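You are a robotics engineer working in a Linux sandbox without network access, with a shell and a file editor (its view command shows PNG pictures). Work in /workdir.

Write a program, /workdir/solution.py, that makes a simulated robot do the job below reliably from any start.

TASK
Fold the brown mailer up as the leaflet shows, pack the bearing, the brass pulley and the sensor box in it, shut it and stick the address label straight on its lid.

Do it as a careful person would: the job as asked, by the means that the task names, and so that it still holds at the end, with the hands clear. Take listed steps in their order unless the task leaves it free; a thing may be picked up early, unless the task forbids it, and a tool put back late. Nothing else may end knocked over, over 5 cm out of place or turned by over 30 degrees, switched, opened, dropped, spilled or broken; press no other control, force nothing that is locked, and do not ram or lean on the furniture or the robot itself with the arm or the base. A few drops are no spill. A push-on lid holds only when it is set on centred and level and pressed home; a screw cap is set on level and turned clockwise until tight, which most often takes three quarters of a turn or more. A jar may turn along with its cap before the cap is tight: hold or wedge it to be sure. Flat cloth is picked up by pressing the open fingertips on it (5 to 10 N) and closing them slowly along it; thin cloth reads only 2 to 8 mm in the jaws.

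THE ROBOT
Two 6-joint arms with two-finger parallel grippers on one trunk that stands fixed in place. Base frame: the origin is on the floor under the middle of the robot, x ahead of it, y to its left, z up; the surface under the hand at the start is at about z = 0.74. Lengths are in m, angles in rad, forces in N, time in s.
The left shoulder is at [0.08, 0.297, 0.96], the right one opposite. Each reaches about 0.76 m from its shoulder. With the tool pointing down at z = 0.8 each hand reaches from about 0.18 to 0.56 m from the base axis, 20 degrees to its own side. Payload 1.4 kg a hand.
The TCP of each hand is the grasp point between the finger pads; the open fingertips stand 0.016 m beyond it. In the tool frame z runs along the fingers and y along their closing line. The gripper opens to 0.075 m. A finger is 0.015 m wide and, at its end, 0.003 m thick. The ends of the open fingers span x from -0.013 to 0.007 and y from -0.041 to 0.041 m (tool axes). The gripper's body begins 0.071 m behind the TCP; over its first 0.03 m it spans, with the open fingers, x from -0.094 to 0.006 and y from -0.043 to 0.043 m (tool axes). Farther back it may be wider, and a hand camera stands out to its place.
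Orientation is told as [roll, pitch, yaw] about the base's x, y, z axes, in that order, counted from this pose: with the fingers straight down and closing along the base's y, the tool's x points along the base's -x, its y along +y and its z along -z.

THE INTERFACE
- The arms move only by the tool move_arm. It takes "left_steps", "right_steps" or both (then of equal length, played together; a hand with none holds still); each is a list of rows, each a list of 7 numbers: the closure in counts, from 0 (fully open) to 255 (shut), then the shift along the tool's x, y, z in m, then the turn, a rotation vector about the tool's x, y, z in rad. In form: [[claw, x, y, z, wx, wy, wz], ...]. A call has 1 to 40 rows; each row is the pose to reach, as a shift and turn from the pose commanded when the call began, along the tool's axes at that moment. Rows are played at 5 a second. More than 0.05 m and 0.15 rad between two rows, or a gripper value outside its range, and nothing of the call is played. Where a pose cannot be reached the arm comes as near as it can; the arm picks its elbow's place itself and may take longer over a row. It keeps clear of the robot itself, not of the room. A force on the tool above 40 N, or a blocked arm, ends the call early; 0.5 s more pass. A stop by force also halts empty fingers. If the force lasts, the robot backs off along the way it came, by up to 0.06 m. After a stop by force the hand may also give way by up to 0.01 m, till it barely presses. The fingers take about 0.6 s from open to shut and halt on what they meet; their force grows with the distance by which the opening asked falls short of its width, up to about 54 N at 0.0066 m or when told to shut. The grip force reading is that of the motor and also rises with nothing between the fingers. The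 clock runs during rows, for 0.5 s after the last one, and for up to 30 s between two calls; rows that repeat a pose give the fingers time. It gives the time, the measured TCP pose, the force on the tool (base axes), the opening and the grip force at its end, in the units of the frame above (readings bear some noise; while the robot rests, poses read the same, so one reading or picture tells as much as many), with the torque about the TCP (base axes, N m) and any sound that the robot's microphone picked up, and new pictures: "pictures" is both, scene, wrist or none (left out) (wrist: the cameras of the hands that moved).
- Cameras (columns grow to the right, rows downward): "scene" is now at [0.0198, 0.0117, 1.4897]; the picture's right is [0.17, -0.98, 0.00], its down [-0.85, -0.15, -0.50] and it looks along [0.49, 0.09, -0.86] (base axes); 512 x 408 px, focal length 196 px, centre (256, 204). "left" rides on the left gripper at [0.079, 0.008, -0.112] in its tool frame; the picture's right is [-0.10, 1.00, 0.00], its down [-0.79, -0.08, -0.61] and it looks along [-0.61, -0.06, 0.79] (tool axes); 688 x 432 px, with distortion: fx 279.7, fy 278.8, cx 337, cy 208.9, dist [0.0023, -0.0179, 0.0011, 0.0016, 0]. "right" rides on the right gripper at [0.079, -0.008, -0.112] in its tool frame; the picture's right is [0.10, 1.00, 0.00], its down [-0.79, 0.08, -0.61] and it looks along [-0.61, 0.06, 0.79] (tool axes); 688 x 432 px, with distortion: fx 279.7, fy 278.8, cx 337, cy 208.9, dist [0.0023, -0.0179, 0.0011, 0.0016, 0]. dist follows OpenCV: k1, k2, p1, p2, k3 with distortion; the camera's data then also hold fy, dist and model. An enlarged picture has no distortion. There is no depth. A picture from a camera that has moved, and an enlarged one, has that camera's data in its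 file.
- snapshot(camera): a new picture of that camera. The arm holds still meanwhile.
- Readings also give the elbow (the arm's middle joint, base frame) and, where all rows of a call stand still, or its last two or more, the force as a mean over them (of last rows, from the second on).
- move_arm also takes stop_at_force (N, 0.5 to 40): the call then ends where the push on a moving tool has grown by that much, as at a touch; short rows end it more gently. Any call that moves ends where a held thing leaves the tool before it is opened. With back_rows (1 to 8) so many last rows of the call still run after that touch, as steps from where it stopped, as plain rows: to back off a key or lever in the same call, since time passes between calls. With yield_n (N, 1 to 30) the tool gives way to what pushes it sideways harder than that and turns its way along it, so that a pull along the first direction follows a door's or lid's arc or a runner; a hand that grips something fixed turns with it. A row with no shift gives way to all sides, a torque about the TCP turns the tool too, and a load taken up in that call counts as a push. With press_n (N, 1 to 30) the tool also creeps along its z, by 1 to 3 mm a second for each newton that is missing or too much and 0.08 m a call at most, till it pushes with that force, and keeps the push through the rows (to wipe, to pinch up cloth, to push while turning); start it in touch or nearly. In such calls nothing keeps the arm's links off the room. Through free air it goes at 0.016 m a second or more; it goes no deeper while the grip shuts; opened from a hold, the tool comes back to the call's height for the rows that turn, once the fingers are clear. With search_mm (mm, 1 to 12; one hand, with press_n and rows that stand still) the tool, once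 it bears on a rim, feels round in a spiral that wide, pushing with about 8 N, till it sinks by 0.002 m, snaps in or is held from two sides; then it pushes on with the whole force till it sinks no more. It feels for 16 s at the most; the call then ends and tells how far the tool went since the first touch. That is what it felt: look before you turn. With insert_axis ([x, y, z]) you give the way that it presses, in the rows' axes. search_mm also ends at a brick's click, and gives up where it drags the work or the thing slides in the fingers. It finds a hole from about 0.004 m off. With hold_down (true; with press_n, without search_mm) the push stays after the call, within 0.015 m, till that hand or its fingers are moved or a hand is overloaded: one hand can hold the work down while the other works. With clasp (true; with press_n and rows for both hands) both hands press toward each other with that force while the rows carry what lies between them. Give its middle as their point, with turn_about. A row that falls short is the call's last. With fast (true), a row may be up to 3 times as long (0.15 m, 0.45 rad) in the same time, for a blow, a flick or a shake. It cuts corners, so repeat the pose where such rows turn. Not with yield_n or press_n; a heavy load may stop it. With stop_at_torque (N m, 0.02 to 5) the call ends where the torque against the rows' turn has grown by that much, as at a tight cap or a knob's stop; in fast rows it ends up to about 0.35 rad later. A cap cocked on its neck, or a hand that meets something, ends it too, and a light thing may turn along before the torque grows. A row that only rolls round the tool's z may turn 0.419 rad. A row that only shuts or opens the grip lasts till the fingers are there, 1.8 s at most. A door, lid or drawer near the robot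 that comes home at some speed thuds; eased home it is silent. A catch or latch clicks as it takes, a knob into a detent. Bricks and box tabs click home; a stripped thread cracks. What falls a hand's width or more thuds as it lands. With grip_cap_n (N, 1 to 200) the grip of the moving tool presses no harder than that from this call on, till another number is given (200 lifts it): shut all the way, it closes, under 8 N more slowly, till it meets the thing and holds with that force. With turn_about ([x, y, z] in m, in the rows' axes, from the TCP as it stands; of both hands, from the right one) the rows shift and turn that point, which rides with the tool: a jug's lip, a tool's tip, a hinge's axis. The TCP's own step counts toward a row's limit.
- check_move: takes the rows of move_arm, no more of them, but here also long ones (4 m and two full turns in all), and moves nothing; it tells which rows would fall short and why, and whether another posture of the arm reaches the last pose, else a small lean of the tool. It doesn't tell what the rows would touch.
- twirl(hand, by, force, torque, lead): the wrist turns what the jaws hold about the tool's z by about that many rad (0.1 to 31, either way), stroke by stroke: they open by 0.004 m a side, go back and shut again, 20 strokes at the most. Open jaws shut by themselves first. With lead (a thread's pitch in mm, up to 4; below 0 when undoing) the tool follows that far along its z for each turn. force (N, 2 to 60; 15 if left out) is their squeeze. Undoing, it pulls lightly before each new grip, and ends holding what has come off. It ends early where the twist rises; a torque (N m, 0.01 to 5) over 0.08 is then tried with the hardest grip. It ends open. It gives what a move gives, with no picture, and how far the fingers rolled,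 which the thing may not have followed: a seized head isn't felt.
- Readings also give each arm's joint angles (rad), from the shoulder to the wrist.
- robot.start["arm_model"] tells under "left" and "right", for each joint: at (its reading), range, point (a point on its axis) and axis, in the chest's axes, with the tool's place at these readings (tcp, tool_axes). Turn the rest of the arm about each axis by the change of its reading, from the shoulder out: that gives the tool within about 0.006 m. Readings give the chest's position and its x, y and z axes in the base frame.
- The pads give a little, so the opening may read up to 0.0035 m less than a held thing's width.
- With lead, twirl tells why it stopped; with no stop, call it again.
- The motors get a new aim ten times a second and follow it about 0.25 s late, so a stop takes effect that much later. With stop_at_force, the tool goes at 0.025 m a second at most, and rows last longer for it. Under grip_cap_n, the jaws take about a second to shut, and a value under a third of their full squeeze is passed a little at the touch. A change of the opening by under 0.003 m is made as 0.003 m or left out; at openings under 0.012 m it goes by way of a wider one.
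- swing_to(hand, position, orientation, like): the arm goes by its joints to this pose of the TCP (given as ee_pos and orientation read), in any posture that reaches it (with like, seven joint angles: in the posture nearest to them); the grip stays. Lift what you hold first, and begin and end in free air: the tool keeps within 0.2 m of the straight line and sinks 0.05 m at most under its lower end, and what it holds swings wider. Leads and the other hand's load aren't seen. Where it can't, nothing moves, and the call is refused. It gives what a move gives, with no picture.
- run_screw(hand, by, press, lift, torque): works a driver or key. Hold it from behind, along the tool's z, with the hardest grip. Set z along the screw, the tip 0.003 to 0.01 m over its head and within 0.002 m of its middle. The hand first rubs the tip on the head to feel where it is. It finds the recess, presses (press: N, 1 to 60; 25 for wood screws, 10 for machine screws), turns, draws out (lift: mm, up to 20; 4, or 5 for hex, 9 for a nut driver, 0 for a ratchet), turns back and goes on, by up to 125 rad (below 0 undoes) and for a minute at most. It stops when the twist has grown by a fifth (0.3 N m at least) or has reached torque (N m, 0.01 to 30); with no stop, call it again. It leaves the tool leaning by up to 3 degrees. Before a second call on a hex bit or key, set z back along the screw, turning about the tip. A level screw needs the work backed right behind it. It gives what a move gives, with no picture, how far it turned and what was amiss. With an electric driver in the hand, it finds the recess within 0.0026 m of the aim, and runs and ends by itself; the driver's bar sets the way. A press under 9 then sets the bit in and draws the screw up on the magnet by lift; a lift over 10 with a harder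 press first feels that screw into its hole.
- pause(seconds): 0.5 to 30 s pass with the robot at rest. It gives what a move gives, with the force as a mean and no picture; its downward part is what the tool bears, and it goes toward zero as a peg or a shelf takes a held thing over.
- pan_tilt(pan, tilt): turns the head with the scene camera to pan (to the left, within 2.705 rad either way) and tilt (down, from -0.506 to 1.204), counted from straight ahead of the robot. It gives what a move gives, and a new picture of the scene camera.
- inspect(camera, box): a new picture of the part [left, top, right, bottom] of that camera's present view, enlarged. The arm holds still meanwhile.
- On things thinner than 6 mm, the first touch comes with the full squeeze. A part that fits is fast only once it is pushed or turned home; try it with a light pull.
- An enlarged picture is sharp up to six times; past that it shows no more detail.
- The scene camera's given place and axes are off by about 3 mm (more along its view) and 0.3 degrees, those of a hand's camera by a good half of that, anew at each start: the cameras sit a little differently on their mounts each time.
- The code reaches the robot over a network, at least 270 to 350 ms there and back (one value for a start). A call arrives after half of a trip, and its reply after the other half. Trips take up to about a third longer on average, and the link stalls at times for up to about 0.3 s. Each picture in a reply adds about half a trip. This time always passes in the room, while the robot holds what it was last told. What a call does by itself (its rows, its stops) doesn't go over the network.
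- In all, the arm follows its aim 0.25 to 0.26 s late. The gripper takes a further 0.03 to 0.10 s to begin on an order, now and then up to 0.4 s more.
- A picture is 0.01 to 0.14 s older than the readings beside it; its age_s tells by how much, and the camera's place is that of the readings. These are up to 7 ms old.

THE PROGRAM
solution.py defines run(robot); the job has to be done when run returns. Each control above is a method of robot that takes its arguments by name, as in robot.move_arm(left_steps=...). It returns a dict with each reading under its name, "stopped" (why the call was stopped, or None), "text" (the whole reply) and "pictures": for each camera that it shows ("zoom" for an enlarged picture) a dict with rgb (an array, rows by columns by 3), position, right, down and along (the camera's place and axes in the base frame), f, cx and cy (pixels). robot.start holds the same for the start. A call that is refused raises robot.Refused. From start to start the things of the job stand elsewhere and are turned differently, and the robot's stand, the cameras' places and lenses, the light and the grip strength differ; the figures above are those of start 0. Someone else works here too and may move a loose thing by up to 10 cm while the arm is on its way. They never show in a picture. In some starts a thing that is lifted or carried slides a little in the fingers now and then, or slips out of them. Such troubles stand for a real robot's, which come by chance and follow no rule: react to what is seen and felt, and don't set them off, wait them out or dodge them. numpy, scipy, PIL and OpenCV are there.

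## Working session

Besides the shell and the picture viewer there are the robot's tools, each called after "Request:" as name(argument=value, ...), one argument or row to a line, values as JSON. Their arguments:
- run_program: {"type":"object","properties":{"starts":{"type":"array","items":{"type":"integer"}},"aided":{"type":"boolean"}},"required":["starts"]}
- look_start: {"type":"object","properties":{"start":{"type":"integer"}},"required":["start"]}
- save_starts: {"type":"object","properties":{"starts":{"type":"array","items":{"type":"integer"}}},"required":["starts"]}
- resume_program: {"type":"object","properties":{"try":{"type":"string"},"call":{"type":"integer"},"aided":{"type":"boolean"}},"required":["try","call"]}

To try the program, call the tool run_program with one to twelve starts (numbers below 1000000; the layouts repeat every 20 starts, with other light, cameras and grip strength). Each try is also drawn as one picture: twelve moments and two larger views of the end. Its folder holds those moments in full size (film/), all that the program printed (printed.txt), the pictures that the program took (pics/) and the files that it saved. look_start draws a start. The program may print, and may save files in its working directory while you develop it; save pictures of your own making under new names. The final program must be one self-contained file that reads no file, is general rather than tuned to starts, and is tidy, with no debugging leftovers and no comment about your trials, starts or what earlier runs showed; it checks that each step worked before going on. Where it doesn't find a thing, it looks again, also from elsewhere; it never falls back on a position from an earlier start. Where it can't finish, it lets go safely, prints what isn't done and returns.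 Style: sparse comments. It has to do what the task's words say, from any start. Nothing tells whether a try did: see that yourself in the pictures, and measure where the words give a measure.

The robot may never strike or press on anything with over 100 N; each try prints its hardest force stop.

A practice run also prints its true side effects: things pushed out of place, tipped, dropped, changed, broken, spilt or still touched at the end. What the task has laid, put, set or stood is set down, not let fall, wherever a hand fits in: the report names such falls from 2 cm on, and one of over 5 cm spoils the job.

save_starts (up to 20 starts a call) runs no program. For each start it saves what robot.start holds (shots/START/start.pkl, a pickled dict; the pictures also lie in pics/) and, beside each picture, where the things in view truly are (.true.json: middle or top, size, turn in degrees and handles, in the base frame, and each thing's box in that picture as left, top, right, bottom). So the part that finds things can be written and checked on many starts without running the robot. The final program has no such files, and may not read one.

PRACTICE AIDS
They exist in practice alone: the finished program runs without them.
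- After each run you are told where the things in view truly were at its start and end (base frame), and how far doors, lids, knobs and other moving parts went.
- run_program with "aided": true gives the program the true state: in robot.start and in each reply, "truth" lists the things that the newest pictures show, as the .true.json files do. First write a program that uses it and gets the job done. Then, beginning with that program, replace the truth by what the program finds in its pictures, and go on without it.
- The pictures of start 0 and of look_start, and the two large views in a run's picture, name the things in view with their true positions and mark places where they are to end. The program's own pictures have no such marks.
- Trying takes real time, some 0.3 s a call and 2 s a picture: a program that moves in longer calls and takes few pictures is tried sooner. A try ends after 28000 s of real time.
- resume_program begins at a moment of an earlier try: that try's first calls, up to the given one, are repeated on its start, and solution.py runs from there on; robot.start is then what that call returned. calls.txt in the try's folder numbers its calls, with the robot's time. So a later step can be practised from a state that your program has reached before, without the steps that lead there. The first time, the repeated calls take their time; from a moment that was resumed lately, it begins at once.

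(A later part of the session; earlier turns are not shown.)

```bash
cd /workdir; for s in 41 46; do ./lg 086_start$s '' 5 | cut -c1-150; done; ./lg 086_start44 '' 7 | cut -c1-150; ./lg 086_start50 '' 16 | cut -c1-150; ./lg 086 'places' | cut -c1-150 | paste - -
```

```text
## 086_start41
 28 [78] shut: l(164 153 7) e(0 -2 -6) g44 F(0 -2 0)
 30 [81] lifted: l(166 156 48) e(1 1 0) g44 F(0 -6 0)
 31 [85] parked [0.5 0.38] True: l(430 66 50) e(2 2 1) g44 F(1 2 -1)
 38 bearing 0.66 (385 382) err(-2 -6) tilt 0 
FAILED the bearing cannot be found
## 086_start46
 41 [110] shut: l(4 333 4) e(-1 1 -2) g39 F(1 0 1)
 43 [113] lifted: l(5 332 41) e(0 0 -1) g39 F(5 0 -2)
 45 [118] parked [0.48 0.44] True: l(168 593 41) e(1 0 0) g39 F(-1 2 -2)
 52 bearing 0.57 (388 373) err(0 -3) tilt 0 
FAILED the bearing cannot be found
## 086_start44
!! 14 of 15 ["rightn: row 1 (row 1: the arm would meet the robot's body; short by 0.014 m and 0.122 rad)"]
119 [328] squeezed: r(105 6 9) e(20 26 -10) g33 F(0 1 5)
!! 14 of 15 ["rightn: row 1 (row 1: the arm would meet the robot's body; short by 0.01 m and 0.122 rad)"]
120 [330] squeezed: r(100 5 8) e(15 25 -10) g16 F(0 1 5)
!! 14 of 15 ["rightn: row 1 (row 1: the arm would meet the robot's body; short by 0.009 m and 0.122 rad)"]
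121 [331] squeezed: r(100 5 8) e(15 25 -10) g15 F(1 2 6)
FAILED a side wall does not latch
## 086_start50
147 [389] seated: l(92 56 21) e(-46 -2 13) g0 F(0 2 0) r(148 -69 4) e(10 -11 1) g0 F(5 -4 5)
148 [391] slid: l(41 15 29) e(-47 1 24) g0 F(0 2 -1) r(167 -65 4) e(-31 11 2) g0 F(-4 1 4)
149 [392] trimmed: l(52 15 27) e(-48 -1 23) g0 F(0 1 0) r(180 -68 4) e(-31 16 2) g0 F(-5 2 3)
152 look (393 125 -96) seen 0.90 err(4 -1 -0.4) | 
152 [399] cage 25 turn 6 of 6 [(array([-138, -58]), (0, 0)), (array([138, 58]), (0, 10))]:
156 [412] landed: l(121 -61 7) e(-31 11 7) g0 F(0 1 0) r(154 73 5) e(2 0 3) g0 F(1 -2 6)
157 [414] seated: l(98 -31 20) e(-40 27 13) g0 F(0 -1 0) r(150 68 5) e(12 10 0) g0 F(3 3 4)
158 [416] slid: l(33 -90 24) e(-40 14 20) g0 F(1 4 -3) r(170 59 5) e(-19 18 2) g0 F(-4 4 4)
159 [417] trimmed: l(43 -100 23) e(-40 14 19) g0 F(-1 1 -2) r(184 47 5) e(-18 17 2) g0 F(-3 3 3)
162 look (390 125 -98) seen 0.90 err(4 -1 -0.2) | 
162 [424] cage 25 turn 8 of 8 [(array([-138, 58]), (0, 0)), (array([138, -58]), (0, 0))]:
166 [437] landed: l(121 91 20) e(-31 19 20) g0 F(-1 -7 1) r(152 -74 4) e(0 -2 4) g0 F(1 -1 6)
167 [439] seated: l(94 60 27) e(-44 2 19) g0 F(0 2 0) r(135 -61 4) e(-3 -3 0) g0 F(4 -3 3)
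168 [441] slid: l(43 18 35) e(-43 6 30) g0 F(0 2 -1) r(169 -55 5) e(-35 12 2) g0 F(-5 1 4)
169 [442] trimmed: l(52 14 33) e(-46 4 28) g0 F(1 4 -2) r(183 -60 4) e(-34 17 2) g0 F(-5 1 2)
FAILED the flat mailer cannot be slid into place
## 086_start41	places {'walls': '355 30 -90', 'right': '395 50 -90', 'left': '405 -10 -90', 'lid': '410 15 -90'} pivot 396 30 leaflet 764 -16 -96 edges 200 604
## 086_start42	places {'walls': '355 30 -90', 'right': '405 30 -90', 'left': '405 -10 -90', 'lid': '410 15 -90'} pivot 396 30 leaflet 708 -80 -86 edges 198 608
## 086_start43	places {'walls': '355 50 -90', 'right': '405 70 -90', 'left': '405 -10 -90', 'lid': '410 15 -90'} pivot 396 50 leaflet 708 80 -90 edges 196 648
## 086_start44	places {'walls': '355 70 -90', 'right': '345 130 -90', 'left': '405 30 -90', 'lid': '410 15 -90'} pivot 396 70 leaflet 760 8 -82 edges 184 648
## 086_start46	places {'walls': '305 30 -82', 'right': '395 30 -90', 'left': '405 -10 -90', 'lid': '410 15 -90'} pivot 336 36 leaflet 572 -112 -90 edges 190 506
## 086_start47	places {'walls': '355 30 -90', 'right': '405 30 -90', 'left': '405 -10 -90', 'lid': '410 15 -90'} pivot 396 30 leaflet 648 28 -90 edges 188 614
## 086_start48	places {'walls': '385 30 -98', 'right': '405 30 -90', 'left': '405 -10 -90', 'lid': '410 15 -90'} pivot 426 24 leaflet 748 20 -92 edges 292 648
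## 086_start49	places {'walls': '355 30 -90', 'right': '405 30 -90', 'left': '405 -10 -90', 'lid': '410 15 -90'} pivot 396 30 leaflet 688 -112 -82 edges 186 516
## 086_start50	places {'walls': '355 70 -90', 'right': '385 70 -90', 'left': '405 -10 -90', 'lid': '410 15 -90'} pivot 396 70 leaflet 808 -8 -90 edges 206 648
## 086_start51	places {'walls': '355 30 -90', 'right': '405 30 -90', 'left': '405 -10 -90', 'lid': '410 15 -90'} pivot 396 30 leaflet 648 -84 -82 edges 190 564
```

```bash
cd /workdir; ./lg 086_start48 '' 400 | sed -n '/== wings/,$p' | cut -c1-175
```

```text
== wings: call 256 sim 649 real 1506
260 [655] flap 23 r 37 give -3 force 6.5: r(-10 67 187) e(0 -5 -3) g54 F(0 9 3) l(56 47 108) e(4 -5 -1) g2 F(1 -8 9) bw=88 lbe=89 lfe=89 liw=91 llw=2.5 low=90 lwt=88 rlw=85 tf
262 [657] flap 23 r 36 give 0 force 5.3: r(-8 64 186) e(2 3 3) g54 F(2 3 3) l(55 45 107) e(3 -6 -1) g2 F(0 -6 8) bw=88 lbe=89 lfe=89 liw=91 llw=2.4 low=89 lwt=88 rlw=85 tf=12
264 [659] flap 26 r 36 give 0 force 6.8: r(-8 63 185) e(2 4 3) g54 F(1 7 5) l(55 45 107) e(3 -6 -1) g2 F(1 -6 9) bw=88 lbe=89 lfe=89 liw=91 llw=2.9 low=89 lwt=88 rlw=85 tf=13
266 [661] flap 31 r 35 give 0 force 8.1: r(-7 60 183) e(3 2 2) g53 F(1 6 6) l(54 45 107) e(2 -6 -1) g2 F(0 -8 9) bw=88 lbe=89 lfe=89 liw=91 llw=3.2 low=89 lwt=88 lid=2.3 rlw=8
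268 [663] flap 36 r 31 give 2 force 9.1: r(-5 57 178) e(5 2 0) g53 F(1 7 7) l(53 44 107) e(1 -7 -2) g2 F(-1 -12 8) bw=89 lbe=89 lfe=89 liw=91 llw=3.5 low=89 lwt=88 lid=2.8 rlw
270 [665] flap 42 r 28 give 2 force 10.1: r(-4 56 174) e(6 2 -1) g53 F(2 7 9) l(51 44 107) e(-1 -7 -2) g3 F(0 -7 8) bw=89 lbe=89 lfe=89 liw=91 llw=3.9 low=90 lwt=88 lid=2.8 rl
272 [667] flap 45 r 21 give 4 force 10.9: r(-3 59 167) e(7 8 -4) g53 F(2 7 10) l(51 44 107) e(-1 -8 -2) g3 F(0 -6 7) bw=89 lbe=89 lfe=89 liw=91 llw=3.9 low=90 lwt=88 lid=2.9 r
274 [669] flap 55 r 16 give 5 force 12.2: r(-3 59 162) e(7 11 -8) g53 F(1 8 9) l(51 43 107) e(-1 -9 -2) g3 F(-1 -12 7) bw=89 lbe=89 lfe=89 liw=91 llw=3.9 low=90 lwt=88 lid=3.0
276 [671] flap 66 r 11 give 6 force 12.6: r(-1 60 157) e(9 15 -8) g53 F(0 7 10) l(51 42 107) e(-1 -9 -2) g2 F(-1 -7 7) bw=89 lbe=89 lfe=89 liw=91 llw=3.6 low=90 lwt=88 lid=3.0
278 [673] flap 148 r 11 give 9 force 12.8: r(3 62 143) e(13 20 -15) g53 F(-1 8 9) l(51 41 107) e(-1 -11 -2) g2 F(0 -8 8) bw=90 lbe=89 lfe=89 liw=91 llw=3.3 low=90 lwt=88 lid=3
280 [676] flap held: r(2 58 135) e(12 18 1) g25 F(1 5 1) l(51 40 107) e(-1 -12 -1) g2 F(0 -3 6) bw=91 lbe=89 lfe=89 liw=91 llw=3.3 low=90 lwt=88 lid=2.4 rlw=85 tf=17
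== flap: call 282 sim 677 real 1621
283 [683] flap squeezed: r(-2 51 134) e(8 12 0) g26 F(0 0 1) bw=91 lfe=89 liw=91 low=90 lwt=88 lid=5 rlw=85 rwt=81 tf=11
285 [687] lowered: r(-10 -15 91) e(0 5 -1) g25 F(0 0 5) bw=91 fw=90 liw=86 llw=-11 lwt=93 lid=69 riw=98 rlw=88 rwt=81 tf=10
287 [690] entered: r(-11 -22 77) e(-1 11 9) g28 F(0 2 2) bw=92 fw=90 liw=84 llw=-21 lwt=95 lid=84 riw=98 rlw=89 rwt=81 tf=10
289 [693] unrolled: r(-8 -59 63) e(2 -6 -5) g56 F(0 -1 2) bw=91 fw=90 lfe=89 lwt=95 lid=87 rfe=89 riw=98 rlw=89 rwt=81 tf=10
291 [695] home: r(-8 -61 57) e(2 -5 9) g56 F(3 -2 18) bw=91 fw=90 lfe=89 lwt=95 lid=87 rfe=89 riw=98 rlw=89 rwt=81 tf=19
293 [699] off: r(-10 -52 150) e(0 4 0) g56 F(0 0 -2) fw=90 lfe=89 liw=84 llw=-11 low=90 lwt=95 lid=53 rlw=88 rwt=81 tf=10
296 look (395 -2 -94) seen 0.95 err(-5 2 0.4) | lfe=89 llw=-11 low=90 lwt=95 rbe=90 rfe=89 riw=98 rlw=88 row=90 rwt=81
297 look (395 -4 -94) seen 0.87 err(-5 0 0.4) lid=37 | lfe=89 llw=-11 low=90 lwt=95 rbe=90 rfe=89 riw=98 rlw=88 row=90 rwt=81
301 look (395 -2 -94) seen 0.94 err(-5 2 0.2) | lfe=89 liw=84 llw=-11 low=90 lwt=95 rfe=89 riw=98 rlw=88 row=90 rwt=81
302 look (395 -5 -94) seen 0.86 err(-5 -1 0.2) lid=37 | lfe=89 llw=-11 low=90 lwt=95 rbe=90 rfe=89 riw=98 rlw=88 row=90 rwt=81
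== shut: call 302 sim 725 real 1730
304 look (443 20 -90) seen 0.94 err(-5 2 0.4) | lfe=89 liw=84 llw=-11 low=90 lwt=95 rfe=89 riw=98 rlw=88 row=90 rwt=81
== shove: call 305 sim 737 real 1752
305 [738] slope 25 room 13:
311 [748] at label: r(388 98 72) e(1 -1 -3) g28 F(0 0 -1)
314 [756] label up: r(394 86 136) e(-4 4 1) g0 F(0 0 -2)
== label: call 314 sim 755 real 1784
320 [767] label down: r(19 -22 70) e(1 5 1) g0 F(1 0 2)
322 [775] label free: r(23 -58 72) e(5 6 -2) g12 F(-1 1 0) l(-14 25 60) e(4 3 4) g0 F(0 0 12)
== lay: call 326 sim 783 real 1886
331 look (397 12 -90) seen 0.93 err(-5 2 -0.0) | 
332 stuck label 0.44 (411 -3) err(11 2 -179) tilt 34 at [15. 13.] askew -179.0
== rub: call 333 sim 812 real 1971
```

```bash
cd /workdir; ./lg 085_start45 'flap [0-9]|wing|lid held|flap' | cut -c1-120 | tail -16;  ./lg 086_start48 'lid held|wing over|wing free|wing squ|flap pin' | cut -c1-120; ./lg 086_start48 'flap [0-9]' | sed 's/:.*tf=/ tf=/' | tr '\n' ';'
```

```text
116 look (399 27 -100) seen 0.82 err(4 1 -0.0) back=80 lid=4 right wing=7 | rbe=-5 rlw=4.5
244 [663] lid held: l(59 55 110) e(3 2 -1) g2 F(-1 -3 8)
245 [668] wing over: r(50 45 107) e(-2 -8 -3) g54 F(3 -3 0) l(58 54 110) e(2 1 -1) g2 F(-1 0 8)
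247 [673] wing free: r(165 -23 107) e(0 -3 -4) g0 F(0 1 0) l(58 54 110) e(2 1 -1) g2 F(0 -1 7)
248 [679] flap pinched: l(58 54 110) e(2 1 -1) g2 F(1 -1 7) r(-8 52 161) e(2 2 -5) g2 F(0 -4 7)
250 [684] wing over: l(51 50 113) e(-1 -3 2) g54 F(1 -2 0) r(-8 51 161) e(2 0 -5) g2 F(-2 0 8)
251 [687] wing squeezed: l(52 48 109) e(0 -3 -2) g5 F(-1 -1 6) r(-8 50 161) e(2 0 -5) g2 F(0 0 8)
== wings: call 252 sim 689 real 1427
255 [694] flap 20 r 33 give -2 force 6.5: r(-10 69 186) e(0 -3 -6) g54 F(0 5 2) l(53 50 109) e(1 -2 -2) g5 F(-1 -8 7)
256 [695] flap 20 r 33 give -2 force 5.6: r(-9 69 186) e(1 4 4) g54 F(1 6 6) l(53 49 109) e(1 -2 -2) g5 F(1 -5 8)
257 [697] flap 22 r 33 give -1 force 7.1: r(-9 68 185) e(1 4 3) g54 F(1 6 6) l(53 49 109) e(1 -2 -2) g5 F(-1 -8 8)
258 [698] flap 49 r 33 give -2 force 8.5: r(-9 55 177) e(1 -8 -5) g54 F(2 0 3) l(53 50 109) e(1 -2 -2) g6 F(0 -7 8)
259 [700] flap 79 r 30 give -0 force 7.3: r(-9 49 161) e(1 -4 -10) g54 F(0 6 6) l(53 49 109) e(1 -3 -2) g6 F(1 -6 7)
261 [705] flap held: r(-8 43 134) e(2 -1 2) g17 F(0 1 2) l(52 47 109) e(0 -4 -2) g5 F(0 -1 7)
== flap: call 261 sim 704 real 1479
262 [711] flap squeezed: r(-8 42 134) e(2 -3 2) g17 F(1 1 2)
## 086_start48
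247 [623] lid held: l(60 56 108) e(4 3 0) g2 F(1 2 11)
248 [628] wing over: r(47 47 106) e(-5 -6 -2) g54 F(2 -5 -1) l(60 55 109) e(4 2 0) g2 F(1 0 8)
250 [633] wing free: r(166 -22 107) e(1 -2 -3) g0 F(0 2 0) l(49 42 109) e(-7 -11 1) g2 F(-2 -1 9)
251 [639] flap pinched: l(51 44 109) e(-5 -9 1) g2 F(-2 0 9) r(-8 47 161) e(2 -4 -3) g2 F(0 -2 6) bw=89 lbe=89 lfe=89 li
254 [645] wing over: l(52 52 114) e(0 -1 6) g54 F(1 -2 0) r(-9 47 161) e(1 -4 -3) g2 F(2 -2 7)
255 [647] wing squeezed: l(56 45 107) e(4 -6 -1) g2 F(1 -3 9) r(-8 48 160) e(2 -3 -4) g2 F(1 -1 7)
## 086_start48;260 [655] flap 23 r 37 give -3 force 6.5 tf=12;262 [657] flap 23 r 36 give 0 force 5.3 tf=12;264 [659] flap 26 r 36 give 0 force 6.8 tf=13;266 [661] flap 31 r 35 give 0 force 8.1 tf=16;268 [663] flap 36 r 31 give 2 force 9.1 tf=19;270 [665] flap 42 r 28 give 2 force 10.1 tf=21;272 [667] flap 45 r 21 give 4 force 10.9 tf=16;274 [669] flap 55 r 16 give 5 force 12.2 tf=17;276 [671] flap 66 r 11 give 6 force 12.6 tf=18;278 [673] flap 148 r 11 give 9 force 12.8 tf=22;
```

```bash
cd /workdir; for s in 51 47; do ./lg 086_start$s '' 400 | sed -n '/== take/,$p' | sed 's/ l(.*F([^)]*)//; s/\(lbe\|lfe\|llw\|fw\)=[-0-9.]* *//g' | cut -c1-135 | head -19; done
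```

```text
== take: call 101 sim 285 real 651
103 [291] ear over: r(86 17 23) e(0 -1 0) g0 F(1 0 0)
104 [293] ear free: r(143 23 68) e(-1 -2 -6) g0 F(0 1 -3)
106 [300] ear over: r(55 -43 19) e(3 -9 -1) g0 F(2 0 0)
107 [302] ear free: r(138 -21 70) e(0 -1 1) g0 F(-1 1 0)
109 [308] ear over: r(46 50 40) e(-6 13 15) g0 F(2 -2 1)
110 [310] ear free: r(138 20 75) e(0 -2 -1) g0 F(-2 2 -2)
112 look (402 31 -91) seen 0.68 err(1 6 -0.1) back=69 lid=0 right wing=-1 | bw=68 rfe=89
114 [321] ear down: r(82 20 29) e(-3 -4 -4) g2 F(-1 3 9)
115 [324] let go: r(85 -3 82) e(0 1 -2) g30 F(-3 2 -2)
117 look (402 31 -91) seen 0.65 err(1 6 -0.1) back=81 lid=-0 right wing=-0 | bw=81 rfe=89
== ears1: call 118 sim 330 real 775
120 [338] edge: r(163 -30 15) e(-3 -3 0) g70 F(5 0 -1)
121 [341] top bent: r(73 -31 44) e(2 -4 2) g70 F(1 0 2) rbe=83 rfe=89 riw=124 rwt=19
123 [344] top free: r(165 -22 112) e(0 -2 -1) g72 F(2 -5 -1)
124 look (402 31 -91) seen 0.52 err(0 6 0.0) right top=46 | rfe=89 riw=65 rwt=9
126 [355] side up: r(59 -28 74) e(-2 -4 2) g75 F(4 -1 1)
128 [362] squeezed: r(85 -25 16) e(0 -5 -6) g8 F(-1 0 -4)
129 [364] rolled: r(88 -30 15) e(-4 -10 -7) g13 F(4 -3 13) low=2.2 rbe=90 rfe=90 riw=114 row=90 rwt=66
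== take: call 90 sim 291 real 690
 92 [297] ear over: r(87 19 21) e(1 2 -3) g0 F(0 1 -3)
 93 [299] ear free: r(145 25 68) e(1 0 -6) g0 F(0 3 -3)
 95 [306] ear over: r(55 -43 17) e(3 -9 -3) g0 F(1 2 2)
 96 [308] ear free: r(139 -19 65) e(1 1 -4) g0 F(-2 3 -1)
 98 [314] ear over: r(47 53 38) e(-5 17 13) g0 F(2 -3 1)
 99 [316] ear free: r(138 24 72) e(-1 2 -3) g0 F(-1 2 -2)
101 look (405 28 -91) seen 0.71 err(2 -1 0.4) back=64 lid=2 right wing=4 | bw=66 rfe=89
103 [327] ear down: r(86 25 30) e(1 0 -3) g2 F(-2 2 11)
104 [330] let go: r(85 -1 81) e(0 2 -3) g30 F(-1 3 -2)
106 look (405 28 -91) seen 0.66 err(2 -1 0.4) back=78 lid=1 right wing=2 | bw=79 rfe=89 rlw=3.0
== ears1: call 107 sim 335 real 815
109 [343] edge: r(162 -28 12) e(-3 -1 -3) g70 F(4 0 -1)
110 [346] top bent: r(78 -26 40) e(7 1 -1) g70 F(2 0 1) rbe=84 rfe=89 riw=33 rlw=2.9 rwt=105
112 [350] top free: r(165 -21 111) e(0 -1 -2) g73 F(1 -4 -1)
113 look (405 29 -91) seen 0.56 err(2 0 -0.1) right top=42 | rfe=89 riw=16 rlw=2.9 rwt=54
115 [360] side up: r(60 -25 71) e(-1 -1 1) g73 F(6 -2 1)
117 [368] squeezed: r(84 -18 20) e(-1 2 0) g8 F(1 -1 2)
118 [370] rolled: r(91 -21 19) e(-2 -1 -2) g14 F(4 -2 16) rbe=90 rfe=90 riw=110 row=90 rwt=70
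```

```bash
cd /workdir; ./lg 086 'top bent|rolled|top pressed|look.*right wing=.*rfe=[89]|look.*left wing|wall 1[0-9][0-9] r' | sed 's/ l(.*F([^)]*)//; s/\(lbe\|lfe\|llw\|fw\|rlw\|low\|lid\|tf\)=[-0-9.]* *//g; s/\[[0-9]*\] //; s/look.*back=/back=/' | grep -v 'wall 1' | awk '/^##/{n=0} {if(n++<9)print}' | cut -c1-105
```

```text
## 086_start41
## 086_start42
143 back=75 right wing=5 | bw=75 rfe=87 
152 top bent: r(75 -24 48) e(4 3 6) g70 F(3 -1 1) rbe=83 rfe=87 riw=22 row=3.9 rwt=110
160 rolled: r(68 -16 15) e(-25 4 -5) g0 F(-7 0 10) bw=86 rbe=89 rfe=89 riw=62 row=89 rwt=98
165 top pressed: r(83 -35 7) e(1 -29 -49) g0 F(-3 0 11) bw=85 rbe=83 rfe=78 riw=33 row=34 rwt=55
169 top pressed: r(83 -35 6) e(5 -29 -49) g0 F(-2 2 12) bw=85 rbe=83 rfe=78 riw=33 row=35 rwt=55
175 top pressed: r(85 -32 4) e(-1 -26 -52) g0 F(-1 0 11) bw=84 rbe=83 rfe=72 riw=33 row=24 rwt=55
180 rolled: r(97 -23 16) e(5 -3 -5) g8 F(4 0 16) rbe=83 rfe=86 riw=30 row=38 rwt=49
186 top pressed: r(86 -34 6) e(4 -28 -49) g0 F(-3 3 13) bw=84 rbe=83 rfe=71 riw=27 row=22 rwt=45
## 086_start43
 96 back=69 right wing=0 | rfe=90
101 back=83 right wing=-0 | rfe=90
105 top bent: r(73 -27 41) e(3 0 0) g70 F(0 0 2) rbe=86 rfe=90 riw=126 rwt=21
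113 rolled: r(136 -26 9) e(44 -6 -12) g2 F(-1 3 8) rbe=86 rfe=90 riw=73 rwt=43
119 top pressed: r(85 -13 37) e(3 -7 -18) g0 F(-1 3 22) rbe=86 rfe=88 riw=66 row=8 rwt=20
125 top pressed: r(81 -16 38) e(3 -10 -18) g0 F(-2 1 23) rbe=86 rfe=81 riw=66 row=8 rwt=20
131 top pressed: r(90 -15 38) e(4 -9 -18) g0 F(-1 2 24) rbe=86 rfe=76 riw=66 row=8 rwt=20
136 rolled: r(87 -20 17) e(-6 0 -4) g6 F(1 0 15) rbe=86 rfe=84 riw=66 row=8 rwt=20
## 086_start44
 95 back=69 right wing=-1 | bw=70 rfe=89
100 back=82 right wing=-1 | rbe=83 rfe=84
112 top bent: r(120 7 12) e(49 34 -34) g70 F(4 0 10) rbe=83 rfe=80
## 086_start46
## 086_start47
101 back=64 right wing=4 | bw=66 rfe=89
106 back=78 right wing=2 | bw=79 rfe=89 
110 top bent: r(78 -26 40) e(7 1 -1) g70 F(2 0 1) rbe=84 rfe=89 riw=33 rwt=105
118 rolled: r(91 -21 19) e(-2 -1 -2) g14 F(4 -2 16) rbe=90 rfe=90 riw=110 row=90 rwt=70
122 top pressed: r(81 -10 51) e(-1 -4 -4) g0 F(0 -1 29) rbe=96 rfe=89 riw=70 row=57 rwt=48
128 top pressed: r(60 -8 51) e(-18 -2 -5) g0 F(-4 3 27) rbe=138 rfe=89 riw=73 row=73 rwt=45
134 top pressed: r(85 -10 50) e(-1 -4 -5) g0 F(-1 0 28) rbe=93 rfe=89 riw=71 row=55 rwt=48
## 086_start48
 94 back=81 right wing=4 | rbe=-7 rfe=9
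109 back=66 right wing=-0 | rfe=90
114 back=80 right wing=1 | rfe=90
118 top bent: r(80 -31 38) e(10 -4 -2) g70 F(2 0 1) rbe=86 rfe=90 riw=25 row=2.6 rwt=110
126 rolled: r(86 -25 18) e(-7 -5 -2) g13 F(1 -1 17) CLICK rbe=90 rfe=90 riw=101 row=90 rwt=80
145 back=90 left wing=-1 | bw=88 rbe=90 rfe=90 riw=102 row=90 rwt=78
149 top bent: liw=22 lwt=113 rbe=90 rfe=90 riw=102 row=90 rwt=78
157 rolled: liw=105 lwt=75 rbe=89 rfe=89 riw=101 row=90 rwt=79
## 086_start49
103 back=64 right wing=4 | bw=65 rfe=87
112 top bent: r(79 -28 42) e(9 -1 0) g71 F(3 -1 1) rbe=85 rfe=87 riw=27 rwt=107
120 rolled: r(90 -21 23) e(-3 -1 0) g14 F(2 -2 16) rbe=90 rfe=90 riw=115 row=90 rwt=64
126 top pressed: r(80 -9 53) e(-2 -3 -5) g0 F(-2 0 28) rbe=96 rfe=87 riw=71 row=57 rwt=47
132 top pressed: r(76 -9 53) e(-2 -3 -5) g0 F(-4 0 27) rbe=99 rfe=87 riw=72 row=58 rwt=47
137 top pressed: r(87 -10 52) e(1 -4 -6) g0 F(0 1 27) rbe=92 rfe=87 riw=73 row=54 rwt=47
142 rolled: r(79 -20 51) e(-13 0 28) g0 F(-5 -5 28) rbe=137 rfe=87 riw=60 row=70 rwt=58
146 top pressed: r(81 -11 52) e(-1 -5 -6) g0 F(-2 1 27) rbe=93 rfe=87 riw=72 row=56 rwt=47
## 086_start50
## 086_start51
112 back=69 right wing=-1 | bw=68 rfe=89
117 back=81 right wing=-0 | bw=81 rfe=89
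121 top bent: r(73 -31 44) e(2 -4 2) g70 F(1 0 2) rbe=83 rfe=89 riw=124 rwt=19
129 rolled: r(88 -30 15) e(-4 -10 -7) g13 F(4 -3 13) rbe=90 rfe=90 riw=114 row=90 rwt=66
134 top pressed: r(78 -11 50) e(-4 -5 -6) g0 F(-2 0 28) rbe=95 rfe=89 riw=84 row=56 rwt=35
138 top pressed: r(59 -12 48) e(-19 -6 -9) g0 F(-1 -2 26) rbe=141 rfe=89 riw=84 row=71 rwt=35
144 top pressed: r(84 -9 49) e(-2 -3 -7) g0 F(0 -1 26) rbe=90 rfe=89 riw=87 row=53 rwt=35
150 rolled: r(90 -18 20) e(-2 2 -2) g6 F(1 0 16) rbe=83 rfe=84 riw=77 rwt=75
```

```bash
cd /workdir; ./lg 086 'wall 1[0-9][0-9] r' | sed 's/\[[0-9]*\] //; s/: r(.* l(/ l(/; s/ g0 F([^)]*)//; s/\(lbe\|lfe\|llw\|fw\|rlw\|low\|rbe\|rfe\|tf\)=[-0-9.]* *//g' | grep -v '^##' | cut -c4-80 | head -40; ./lg 086_start49 '== '
```

```text
 wall 141 r 46 force 7.0 l(50 17 35) e(5 -1 3) bw=141 lid=-2.1 
 wall 144 r 46 force 8.5 l(50 15 33) e(5 0 5) bw=144 lid=-4.9 
 wall 147 r 46 force 10.0 l(51 14 31) e(6 0 5) bw=147 lid=-7 
 wall 151 r 47 force 11.5 l(51 12 29) e(6 -1 5) bw=149 lid=-9 
 wall 142 r 48 force 7.0 l(45 15 35) e(0 -3 4) bw=140 lid=-2.0 
 wall 146 r 48 force 8.5 l(45 12 33) e(0 -3 6) bw=143 lid=-4.4 
 wall 148 r 49 force 10.0 l(45 11 32) e(0 -3 7) bw=145 lid=-6 
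 wall 151 r 49 force 11.5 l(46 9 30) e(1 -3 7) bw=148 lid=-8 
 wall 141 r 49 force 7.0 l(45 15 37) e(0 -3 5) bw=141 lid=-2.0 
 wall 144 r 49 force 8.5 l(45 13 35) e(0 -2 7) bw=144 lid=-4.6 
 wall 147 r 49 force 10.0 l(45 12 33) e(0 -3 7) bw=146 lid=-7 
 wall 151 r 50 force 11.5 l(45 9 30) e(0 -4 6) bw=148 lid=-9 
 wall 149 r 46 force 7.0 l(50 13 30) e(5 -5 -2) bw=140 lid=-2.9 
 wall 153 r 46 force 8.5 l(50 12 27) e(5 -1 4) bw=144 lid=-6 
 wall 144 r 48 force 7.0 l(46 14 34) e(1 -4 3) bw=140 
 wall 147 r 49 force 8.5 l(47 11 32) e(2 -3 6) bw=143 lid=-3.7 
 wall 150 r 49 force 10.0 l(47 10 30) e(2 -3 7) bw=146 lid=-6 
 wall 147 r 47 force 7.0 l(48 13 32) e(3 -5 0) bw=139 lid=-2.5 
 wall 152 r 48 force 8.5 l(48 10 29) e(3 -3 5) bw=143 lid=-4.5 
 wall 146 r 47 force 7.0 l(43 13 32) e(-2 -4 1) bw=140 
 wall 149 r 47 force 8.5 l(42 12 30) e(-3 -2 5) bw=143 lid=-4.1 
 wall 153 r 48 force 10.0 l(43 10 28) e(-2 -2 6) bw=146 lid=-7 
## 086_start49
== survey: call 7 sim 19 real 86
== cal: call 10 sim 31 real 125
== plan: call 10 sim 31 real 135
== clear: call 36 sim 105 real 262
== blank: call 48 sim 138 real 318
== cal2: call 51 sim 150 real 347
== front: call 69 sim 210 real 480
== back: call 89 sim 276 real 611
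== take: call 92 sim 287 real 631
== ears1: call 109 sim 331 real 753
```

```bash
cd /workdir; ls; wc -l src/*.py; cat mk; cat lg; cat src/a_core.py
```

```text
__pycache__
dev
lg
lq
mk
pics
runs
shots
solution.py
src
src_old1
src_old2
src_old3
start0
wz
   269 src/a_core.py
   359 src/b_see.py
   451 src/c_fold.py
   201 src/d_pack.py
    96 src/e1.py
    86 src/e2.py
   102 src/e3.py
    88 src/e4.py
   174 src/e5.py
    26 src/e6.py
    27 src/e7.py
    24 src/e8.py
    15 src/e9.py
   484 src/e_job.py
   137 src/x_dbg.py
  2539 total
#!/bin/bash
cd /workdir; (cat src/a_core.py src/b_see.py src/c_fold.py src/d_pack.py src/e_job.py src/x_dbg.py; echo; echo "$2"; echo "def run(robot): staged(robot, STAGES, '$1')") > solution.py; python3 -m py_compile solution.py; python3 -m pyflakes solution.py 2>/dev/null | head
#!/usr/bin/env python3
import sys,glob,re
pat=sys.argv[2] if len(sys.argv)>2 else ''
for f in sorted(glob.glob('/workdir/runs/%s*/log.txt'%sys.argv[1])):
    print('##',f.split('/')[-2]); L=[re.sub(' +',' ',l) for l in open(f) if re.search(pat,l)]
    print(''.join(L[-int(sys.argv[3]):] if len(sys.argv)>3 else L),end='')
import copy
import functools
import itertools
import re

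import cv2
import numpy as np
from scipy.optimize import least_squares
from scipy.spatial.transform import Rotation

X, Y, Z = np.eye(3)
MM = 0.001
DEG = np.pi / 180
TABLE = 0.74
HANDS = ('left', 'right')
SIDE = {'left': 1, 'right': -1}
OTHER = {'left': 'right', 'right': 'left'}


class Failed(Exception):
    pass


# ---------------------------------------------------------------- geometry

DOWN = np.diag([-1.0, 1.0, -1.0])


def rot(v):
    return Rotation.from_rotvec(v).as_matrix()


def rotvec(R):
    return Rotation.from_matrix(R).as_rotvec()


def unit(v):
    return np.asarray(v, float) / np.linalg.norm(v)


def units(V):
    return V / (np.linalg.norm(V, axis=-1, keepdims=True) + 1e-12)


def wrap(a, period=2 * np.pi):
    return (a + period / 2) % period - period / 2


def heading(a):
    return np.array([np.cos(a), np.sin(a), 0.0])


def tool(yaw=0.0, lean=None, by=0.0):
    """Fingers down and turned by yaw, then the hand's body leant toward `lean`."""
    R = rot(Z * yaw) @ DOWN
    return R if lean is None else rot(np.cross(Z, unit(lean)) * by) @ R


# ---------------------------------------------------------------- arm model

TIP = 0.016
OPEN = 0.075
WRIST = np.array([-0.044, 0.0, -0.1663 - TIP])
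UPPER, FORE, CRANK, HAND = 0.264, 0.2522, 0.2402, 0.074
LIMITS = np.array([[-2.58, 3.02], [-1.536, 2.059], [0.035, 3.054],
                   [-1.536, 1.536], [-1.536, 1.536], [-2.059, 2.059]])
STIFFNESS = np.array([70.0, 75.0, 65.0, 10.0, 10.0, 10.0])


def shoulder(h):
    return np.array([0.06, 0.3 * SIDE[h], 0.96])


def forward(h, q):
    """Fingertip place, tool axes, and each joint's point and axis."""
    f = heading(-SIDE[h] * q[0])
    n = np.array([-f[1], f[0], 0.0])

    def link(a):
        return np.sin(a) * f + np.cos(a) * Z

    pitch = q[1] + q[2] + q[3]
    s = shoulder(h) + 0.02 * f
    e = s + UPPER * link(q[1])
    w = e + FORE * link(q[1] + q[2] - CRANK)
    p = w + HAND * link(pitch)
    z = np.cos(q[4]) * link(pitch) + np.sin(q[4]) * n
    a = link(pitch - np.pi / 2)
    x = -np.cos(q[5]) * a - np.sin(q[5]) * np.cross(z, a)
    R = np.column_stack([x, np.cross(z, x), z])
    return p - R @ WRIST, R, np.array([shoulder(h), s, e, w, p, p]), np.array([-SIDE[h] * Z, n, n, n, a, z])


def inverse(h, p, R):
    """Joint angles and their least margin to a limit (negative: out of reach)."""
    w = p + R @ WRIST - shoulder(h)
    az = np.arctan2(w[1], w[0])
    f = heading(az)
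    z = R[:, 2]
    pitch = np.arctan2(z @ f, z[2]) % (2 * np.pi)
    e = np.sin(pitch) * Z - np.cos(pitch) * f
    a = w @ f - 0.02 - HAND * np.sin(pitch), w[2] - HAND * np.cos(pitch)
    d = np.hypot(*a)
    bend = np.arccos(np.clip((d * d - UPPER ** 2 - FORE ** 2) / (2 * UPPER * FORE), -1, 1))
    lift = np.arctan2(*a) - np.arctan2(FORE * np.sin(bend), UPPER + FORE * np.cos(bend))
    q = np.array([-SIDE[h] * az, lift, bend + CRANK, pitch - lift - bend - CRANK,
                  np.arcsin(np.clip(z[1] * f[0] - z[0] * f[1], -1, 1)),
                  np.arctan2(R[:, 1] @ e, -R[:, 0] @ e)])
    return q, min((q - LIMITS[:, 0]).min(), (LIMITS[:, 1] - q).min(), 8 * (UPPER + FORE - d))


class Aim:
    """Where the point between the fingertips is to be, with the opening and the push to exert."""

    def __init__(self, p, R, gap, push=(0, 0, 0), twist=(0, 0, 0)):
        self.p, self.R, self.gap = np.array(p, float), R, gap
        self.push, self.twist = np.array(push, float), np.array(twist, float)

    def but(self, shift=0.0, **new):
        a = Aim(**{**vars(self), **new})
        a.p = a.p + shift
        return a

    def toward(self, b, t):
        def mix(u, v):
            return u + (v - u) * t
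        return Aim(mix(self.p, b.p), self.R @ rot(rotvec(self.R.T @ b.R) * t), mix(self.gap, b.gap),
                   mix(self.push, b.push), mix(self.twist, b.twist))


class Arms:
    """Moves the soft arms in true coordinates, allowing for joint errors and joint springs."""

    def __init__(self, robot):
        self.robot = robot
        self.reply = robot.start
        self.offset = {h: np.zeros(6) for h in HANDS}
        self.trim = {h: np.zeros(6) for h in HANDS}
        self.shift = np.zeros(3)
        self.sent, self.aim = {}, {}
        self.clicked = False
        for h in HANDS:
            self.resync(h, self.gap(h))

    def read(self, h):
        R = Rotation.from_euler('xyz', self.reply[h + '_orientation']).as_matrix() @ DOWN
        return np.array(self.reply[h + '_ee_pos']) + TIP * R[:, 2], R

    def joints(self, h):
        return inverse(h, *self.read(h))[0]

    def pose(self, h):
        p, R = forward(h, self.joints(h) + self.offset[h])[:2]
        return p + self.shift, R

    def gap(self, h):
        return self.reply[h + '_finger_gap']

    def force(self, h):
        return np.array(self.reply[h + '_ft_force'])

    def resync(self, h, gap):
        self.sent[h] = self.read(h)
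        self.aim[h] = Aim(*self.pose(h), gap)
        self.trim[h] = np.zeros(6)

    def command(self, h, a):
        q = inverse(h, a.p - self.shift, a.R)[0]
        p, _, points, axes = forward(h, q)
        load = np.cross(axes, p - points) @ a.push + axes @ a.twist
        q = q - self.offset[h] + self.trim[h] + load / STIFFNESS
        p, R = forward(h, np.clip(q, LIMITS[:, 0] + 0.01, LIMITS[:, 1] - 0.01))[:2]
        return p, R

    def swing(self, h, a):
        self.trim[h] = np.zeros(6)
        p, R = self.command(h, a)
        self.reply = self.robot.swing_to(hand=h, position=(p - TIP * R[:, 2]).tolist(),
                                         orientation=Rotation.from_matrix(R @ DOWN).as_euler('xyz').tolist())
        self.sent[h], self.aim[h] = (p, R), a.but(gap=self.aim[h].gap)

    def count(self, h, a, b, step, turn):
        was, now = self.command(h, a), self.command(h, b)
        n = max(np.linalg.norm(b.p - a.p) / step, np.linalg.norm(now[0] - was[0]) / 0.04,
                np.linalg.norm(rotvec(was[1].T @ now[1])) / turn, np.linalg.norm(b.push - a.push) / 5)
        return max(1, int(np.ceil(n - 1e-6)))

    def plan(self, ways, step, turn):
        """Rows for each hand; ways with equally many aims keep in step."""
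        legs = {h: list(zip([self.aim[h]] + way[:-1], way)) for h, way in ways.items()}
        counts = {h: [self.count(h, a, b, step, turn) for a, b in legs[h]] for h in ways}
        if len(set(map(len, ways.values()))) == 1:
            counts = dict.fromkeys(ways, np.max(list(counts.values()), 0))
        rows = {h: [] for h in ways}
        for h in ways:
            p, R = self.sent[h]
            for (a, b), n in zip(legs[h], counts[h]):
                for k in range(1, n + 1):
                    c = a.toward(b, k / n)
                    q, Q = self.command(h, c)
                    spin = rotvec(R.T @ Q)
                    far = np.linalg.norm(q - p) + TIP * np.linalg.norm(spin)
                    m = int(max(far / 0.048, np.linalg.norm(spin) / 0.145)) + 1
                    rows[h] += [(c, p + (q - p) * j / m, R @ rot(spin * j / m)) for j in range(1, m + 1)]
                    p, R = q, Q
        return rows

    def play(self, rows, pictures, options):
        """Sends the rows; returns how many of them were played before a stop, or None if there was none."""
        n = max(map(len, rows.values()))
        for r in rows.values():
            r += r[-1:] * (n - len(r))
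        for i in range(0, n, 40):
            steps = {}
            for h, r in rows.items():
                p, R = self.sent[h]
                steps[h + '_steps'] = [
                    [int(round(255 * np.clip(1 - a.gap / OPEN, 0, 1)))]
                    + (R.T @ (q - TIP * Q[:, 2] - p) + TIP * Z).tolist() + rotvec(R.T @ Q).tolist()
                    for a, q, Q in r[i:i + 40]]
            self.reply = self.robot.move_arm(pictures=pictures if i + 40 >= n else 'none', **steps, **options)
            stop = self.reply['stopped']
            self.clicked |= 'click' in self.reply['text']
            row = re.search(r'row (\d+)', stop or '')
            last = min(n, i + (int(row[1]) if row else 40)) - 1
            short = [line for line in self.reply['text'].split('\n') if 'short by' in line]
            for h, r in rows.items():
                self.aim[h], self.sent[h] = r[last][0], r[last][1:]
            for h in HANDS:
                if stop or any(line.startswith(h) for line in short):
                    self.sent[h] = self.read(h)
            if short or stop:  #DBG
                print('!!', (stop or '')[:90], last, 'of', n, [l[:5] + l[56:220] for l in short])  #DBG
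            if stop or short and i + 40 < n:
                return last
        return None

    def go(self, ways, step=0.035, turn=0.135, pictures='none', resume=2, **options):
        """Plays a list of aims for each hand given; after a stop the pushes are taken up again, a little eased."""
        rows = self.plan(ways, step, turn)
        done = self.play(rows, pictures, options)
        if done is None:
            return True
        hit = [h for h in HANDS if h + ' hand' in (self.reply['stopped'] or '')]
        was = dict(self.aim)
        for h in HANDS:
            self.resync(h, was[h].gap)
        if not resume:
            return False

        def eased(h, a):
            return a.but(push=a.push * 0.8) if h in hit and np.linalg.norm(a.push) > 9 else a

        again = {h: [was[h].but(push=was[h].push / 5), eased(h, was[h])] for h in HANDS if h in ways or was[h].push.any()}
        for h in again:
            again[h] += [eased(h, a) for a, _, _ in rows[h][done:]] if h in ways else again[h][-1:] * (max(map(len, rows.values())) - done)
        return self.go(again, step, turn, pictures, resume - 1, **options)

    def settle(self, *hands, within=1.2 * MM, tries=2, **options):
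        """Trims away the lag that friction leaves in free air."""
        for _ in range(tries):
            off = [h for h in hands if np.linalg.norm(self.pose(h)[0] - self.aim[h].p) > within]
            if not off:
                return
            for h in off:
                a = self.aim[h]
                lag = inverse(h, a.p - self.shift, a.R)[0] - self.offset[h] - self.joints(h)
                self.trim[h] = np.clip(self.trim[h] + lag, -0.025, 0.025)
            self.go({h: [self.aim[h]] for h in off}, **options)
```

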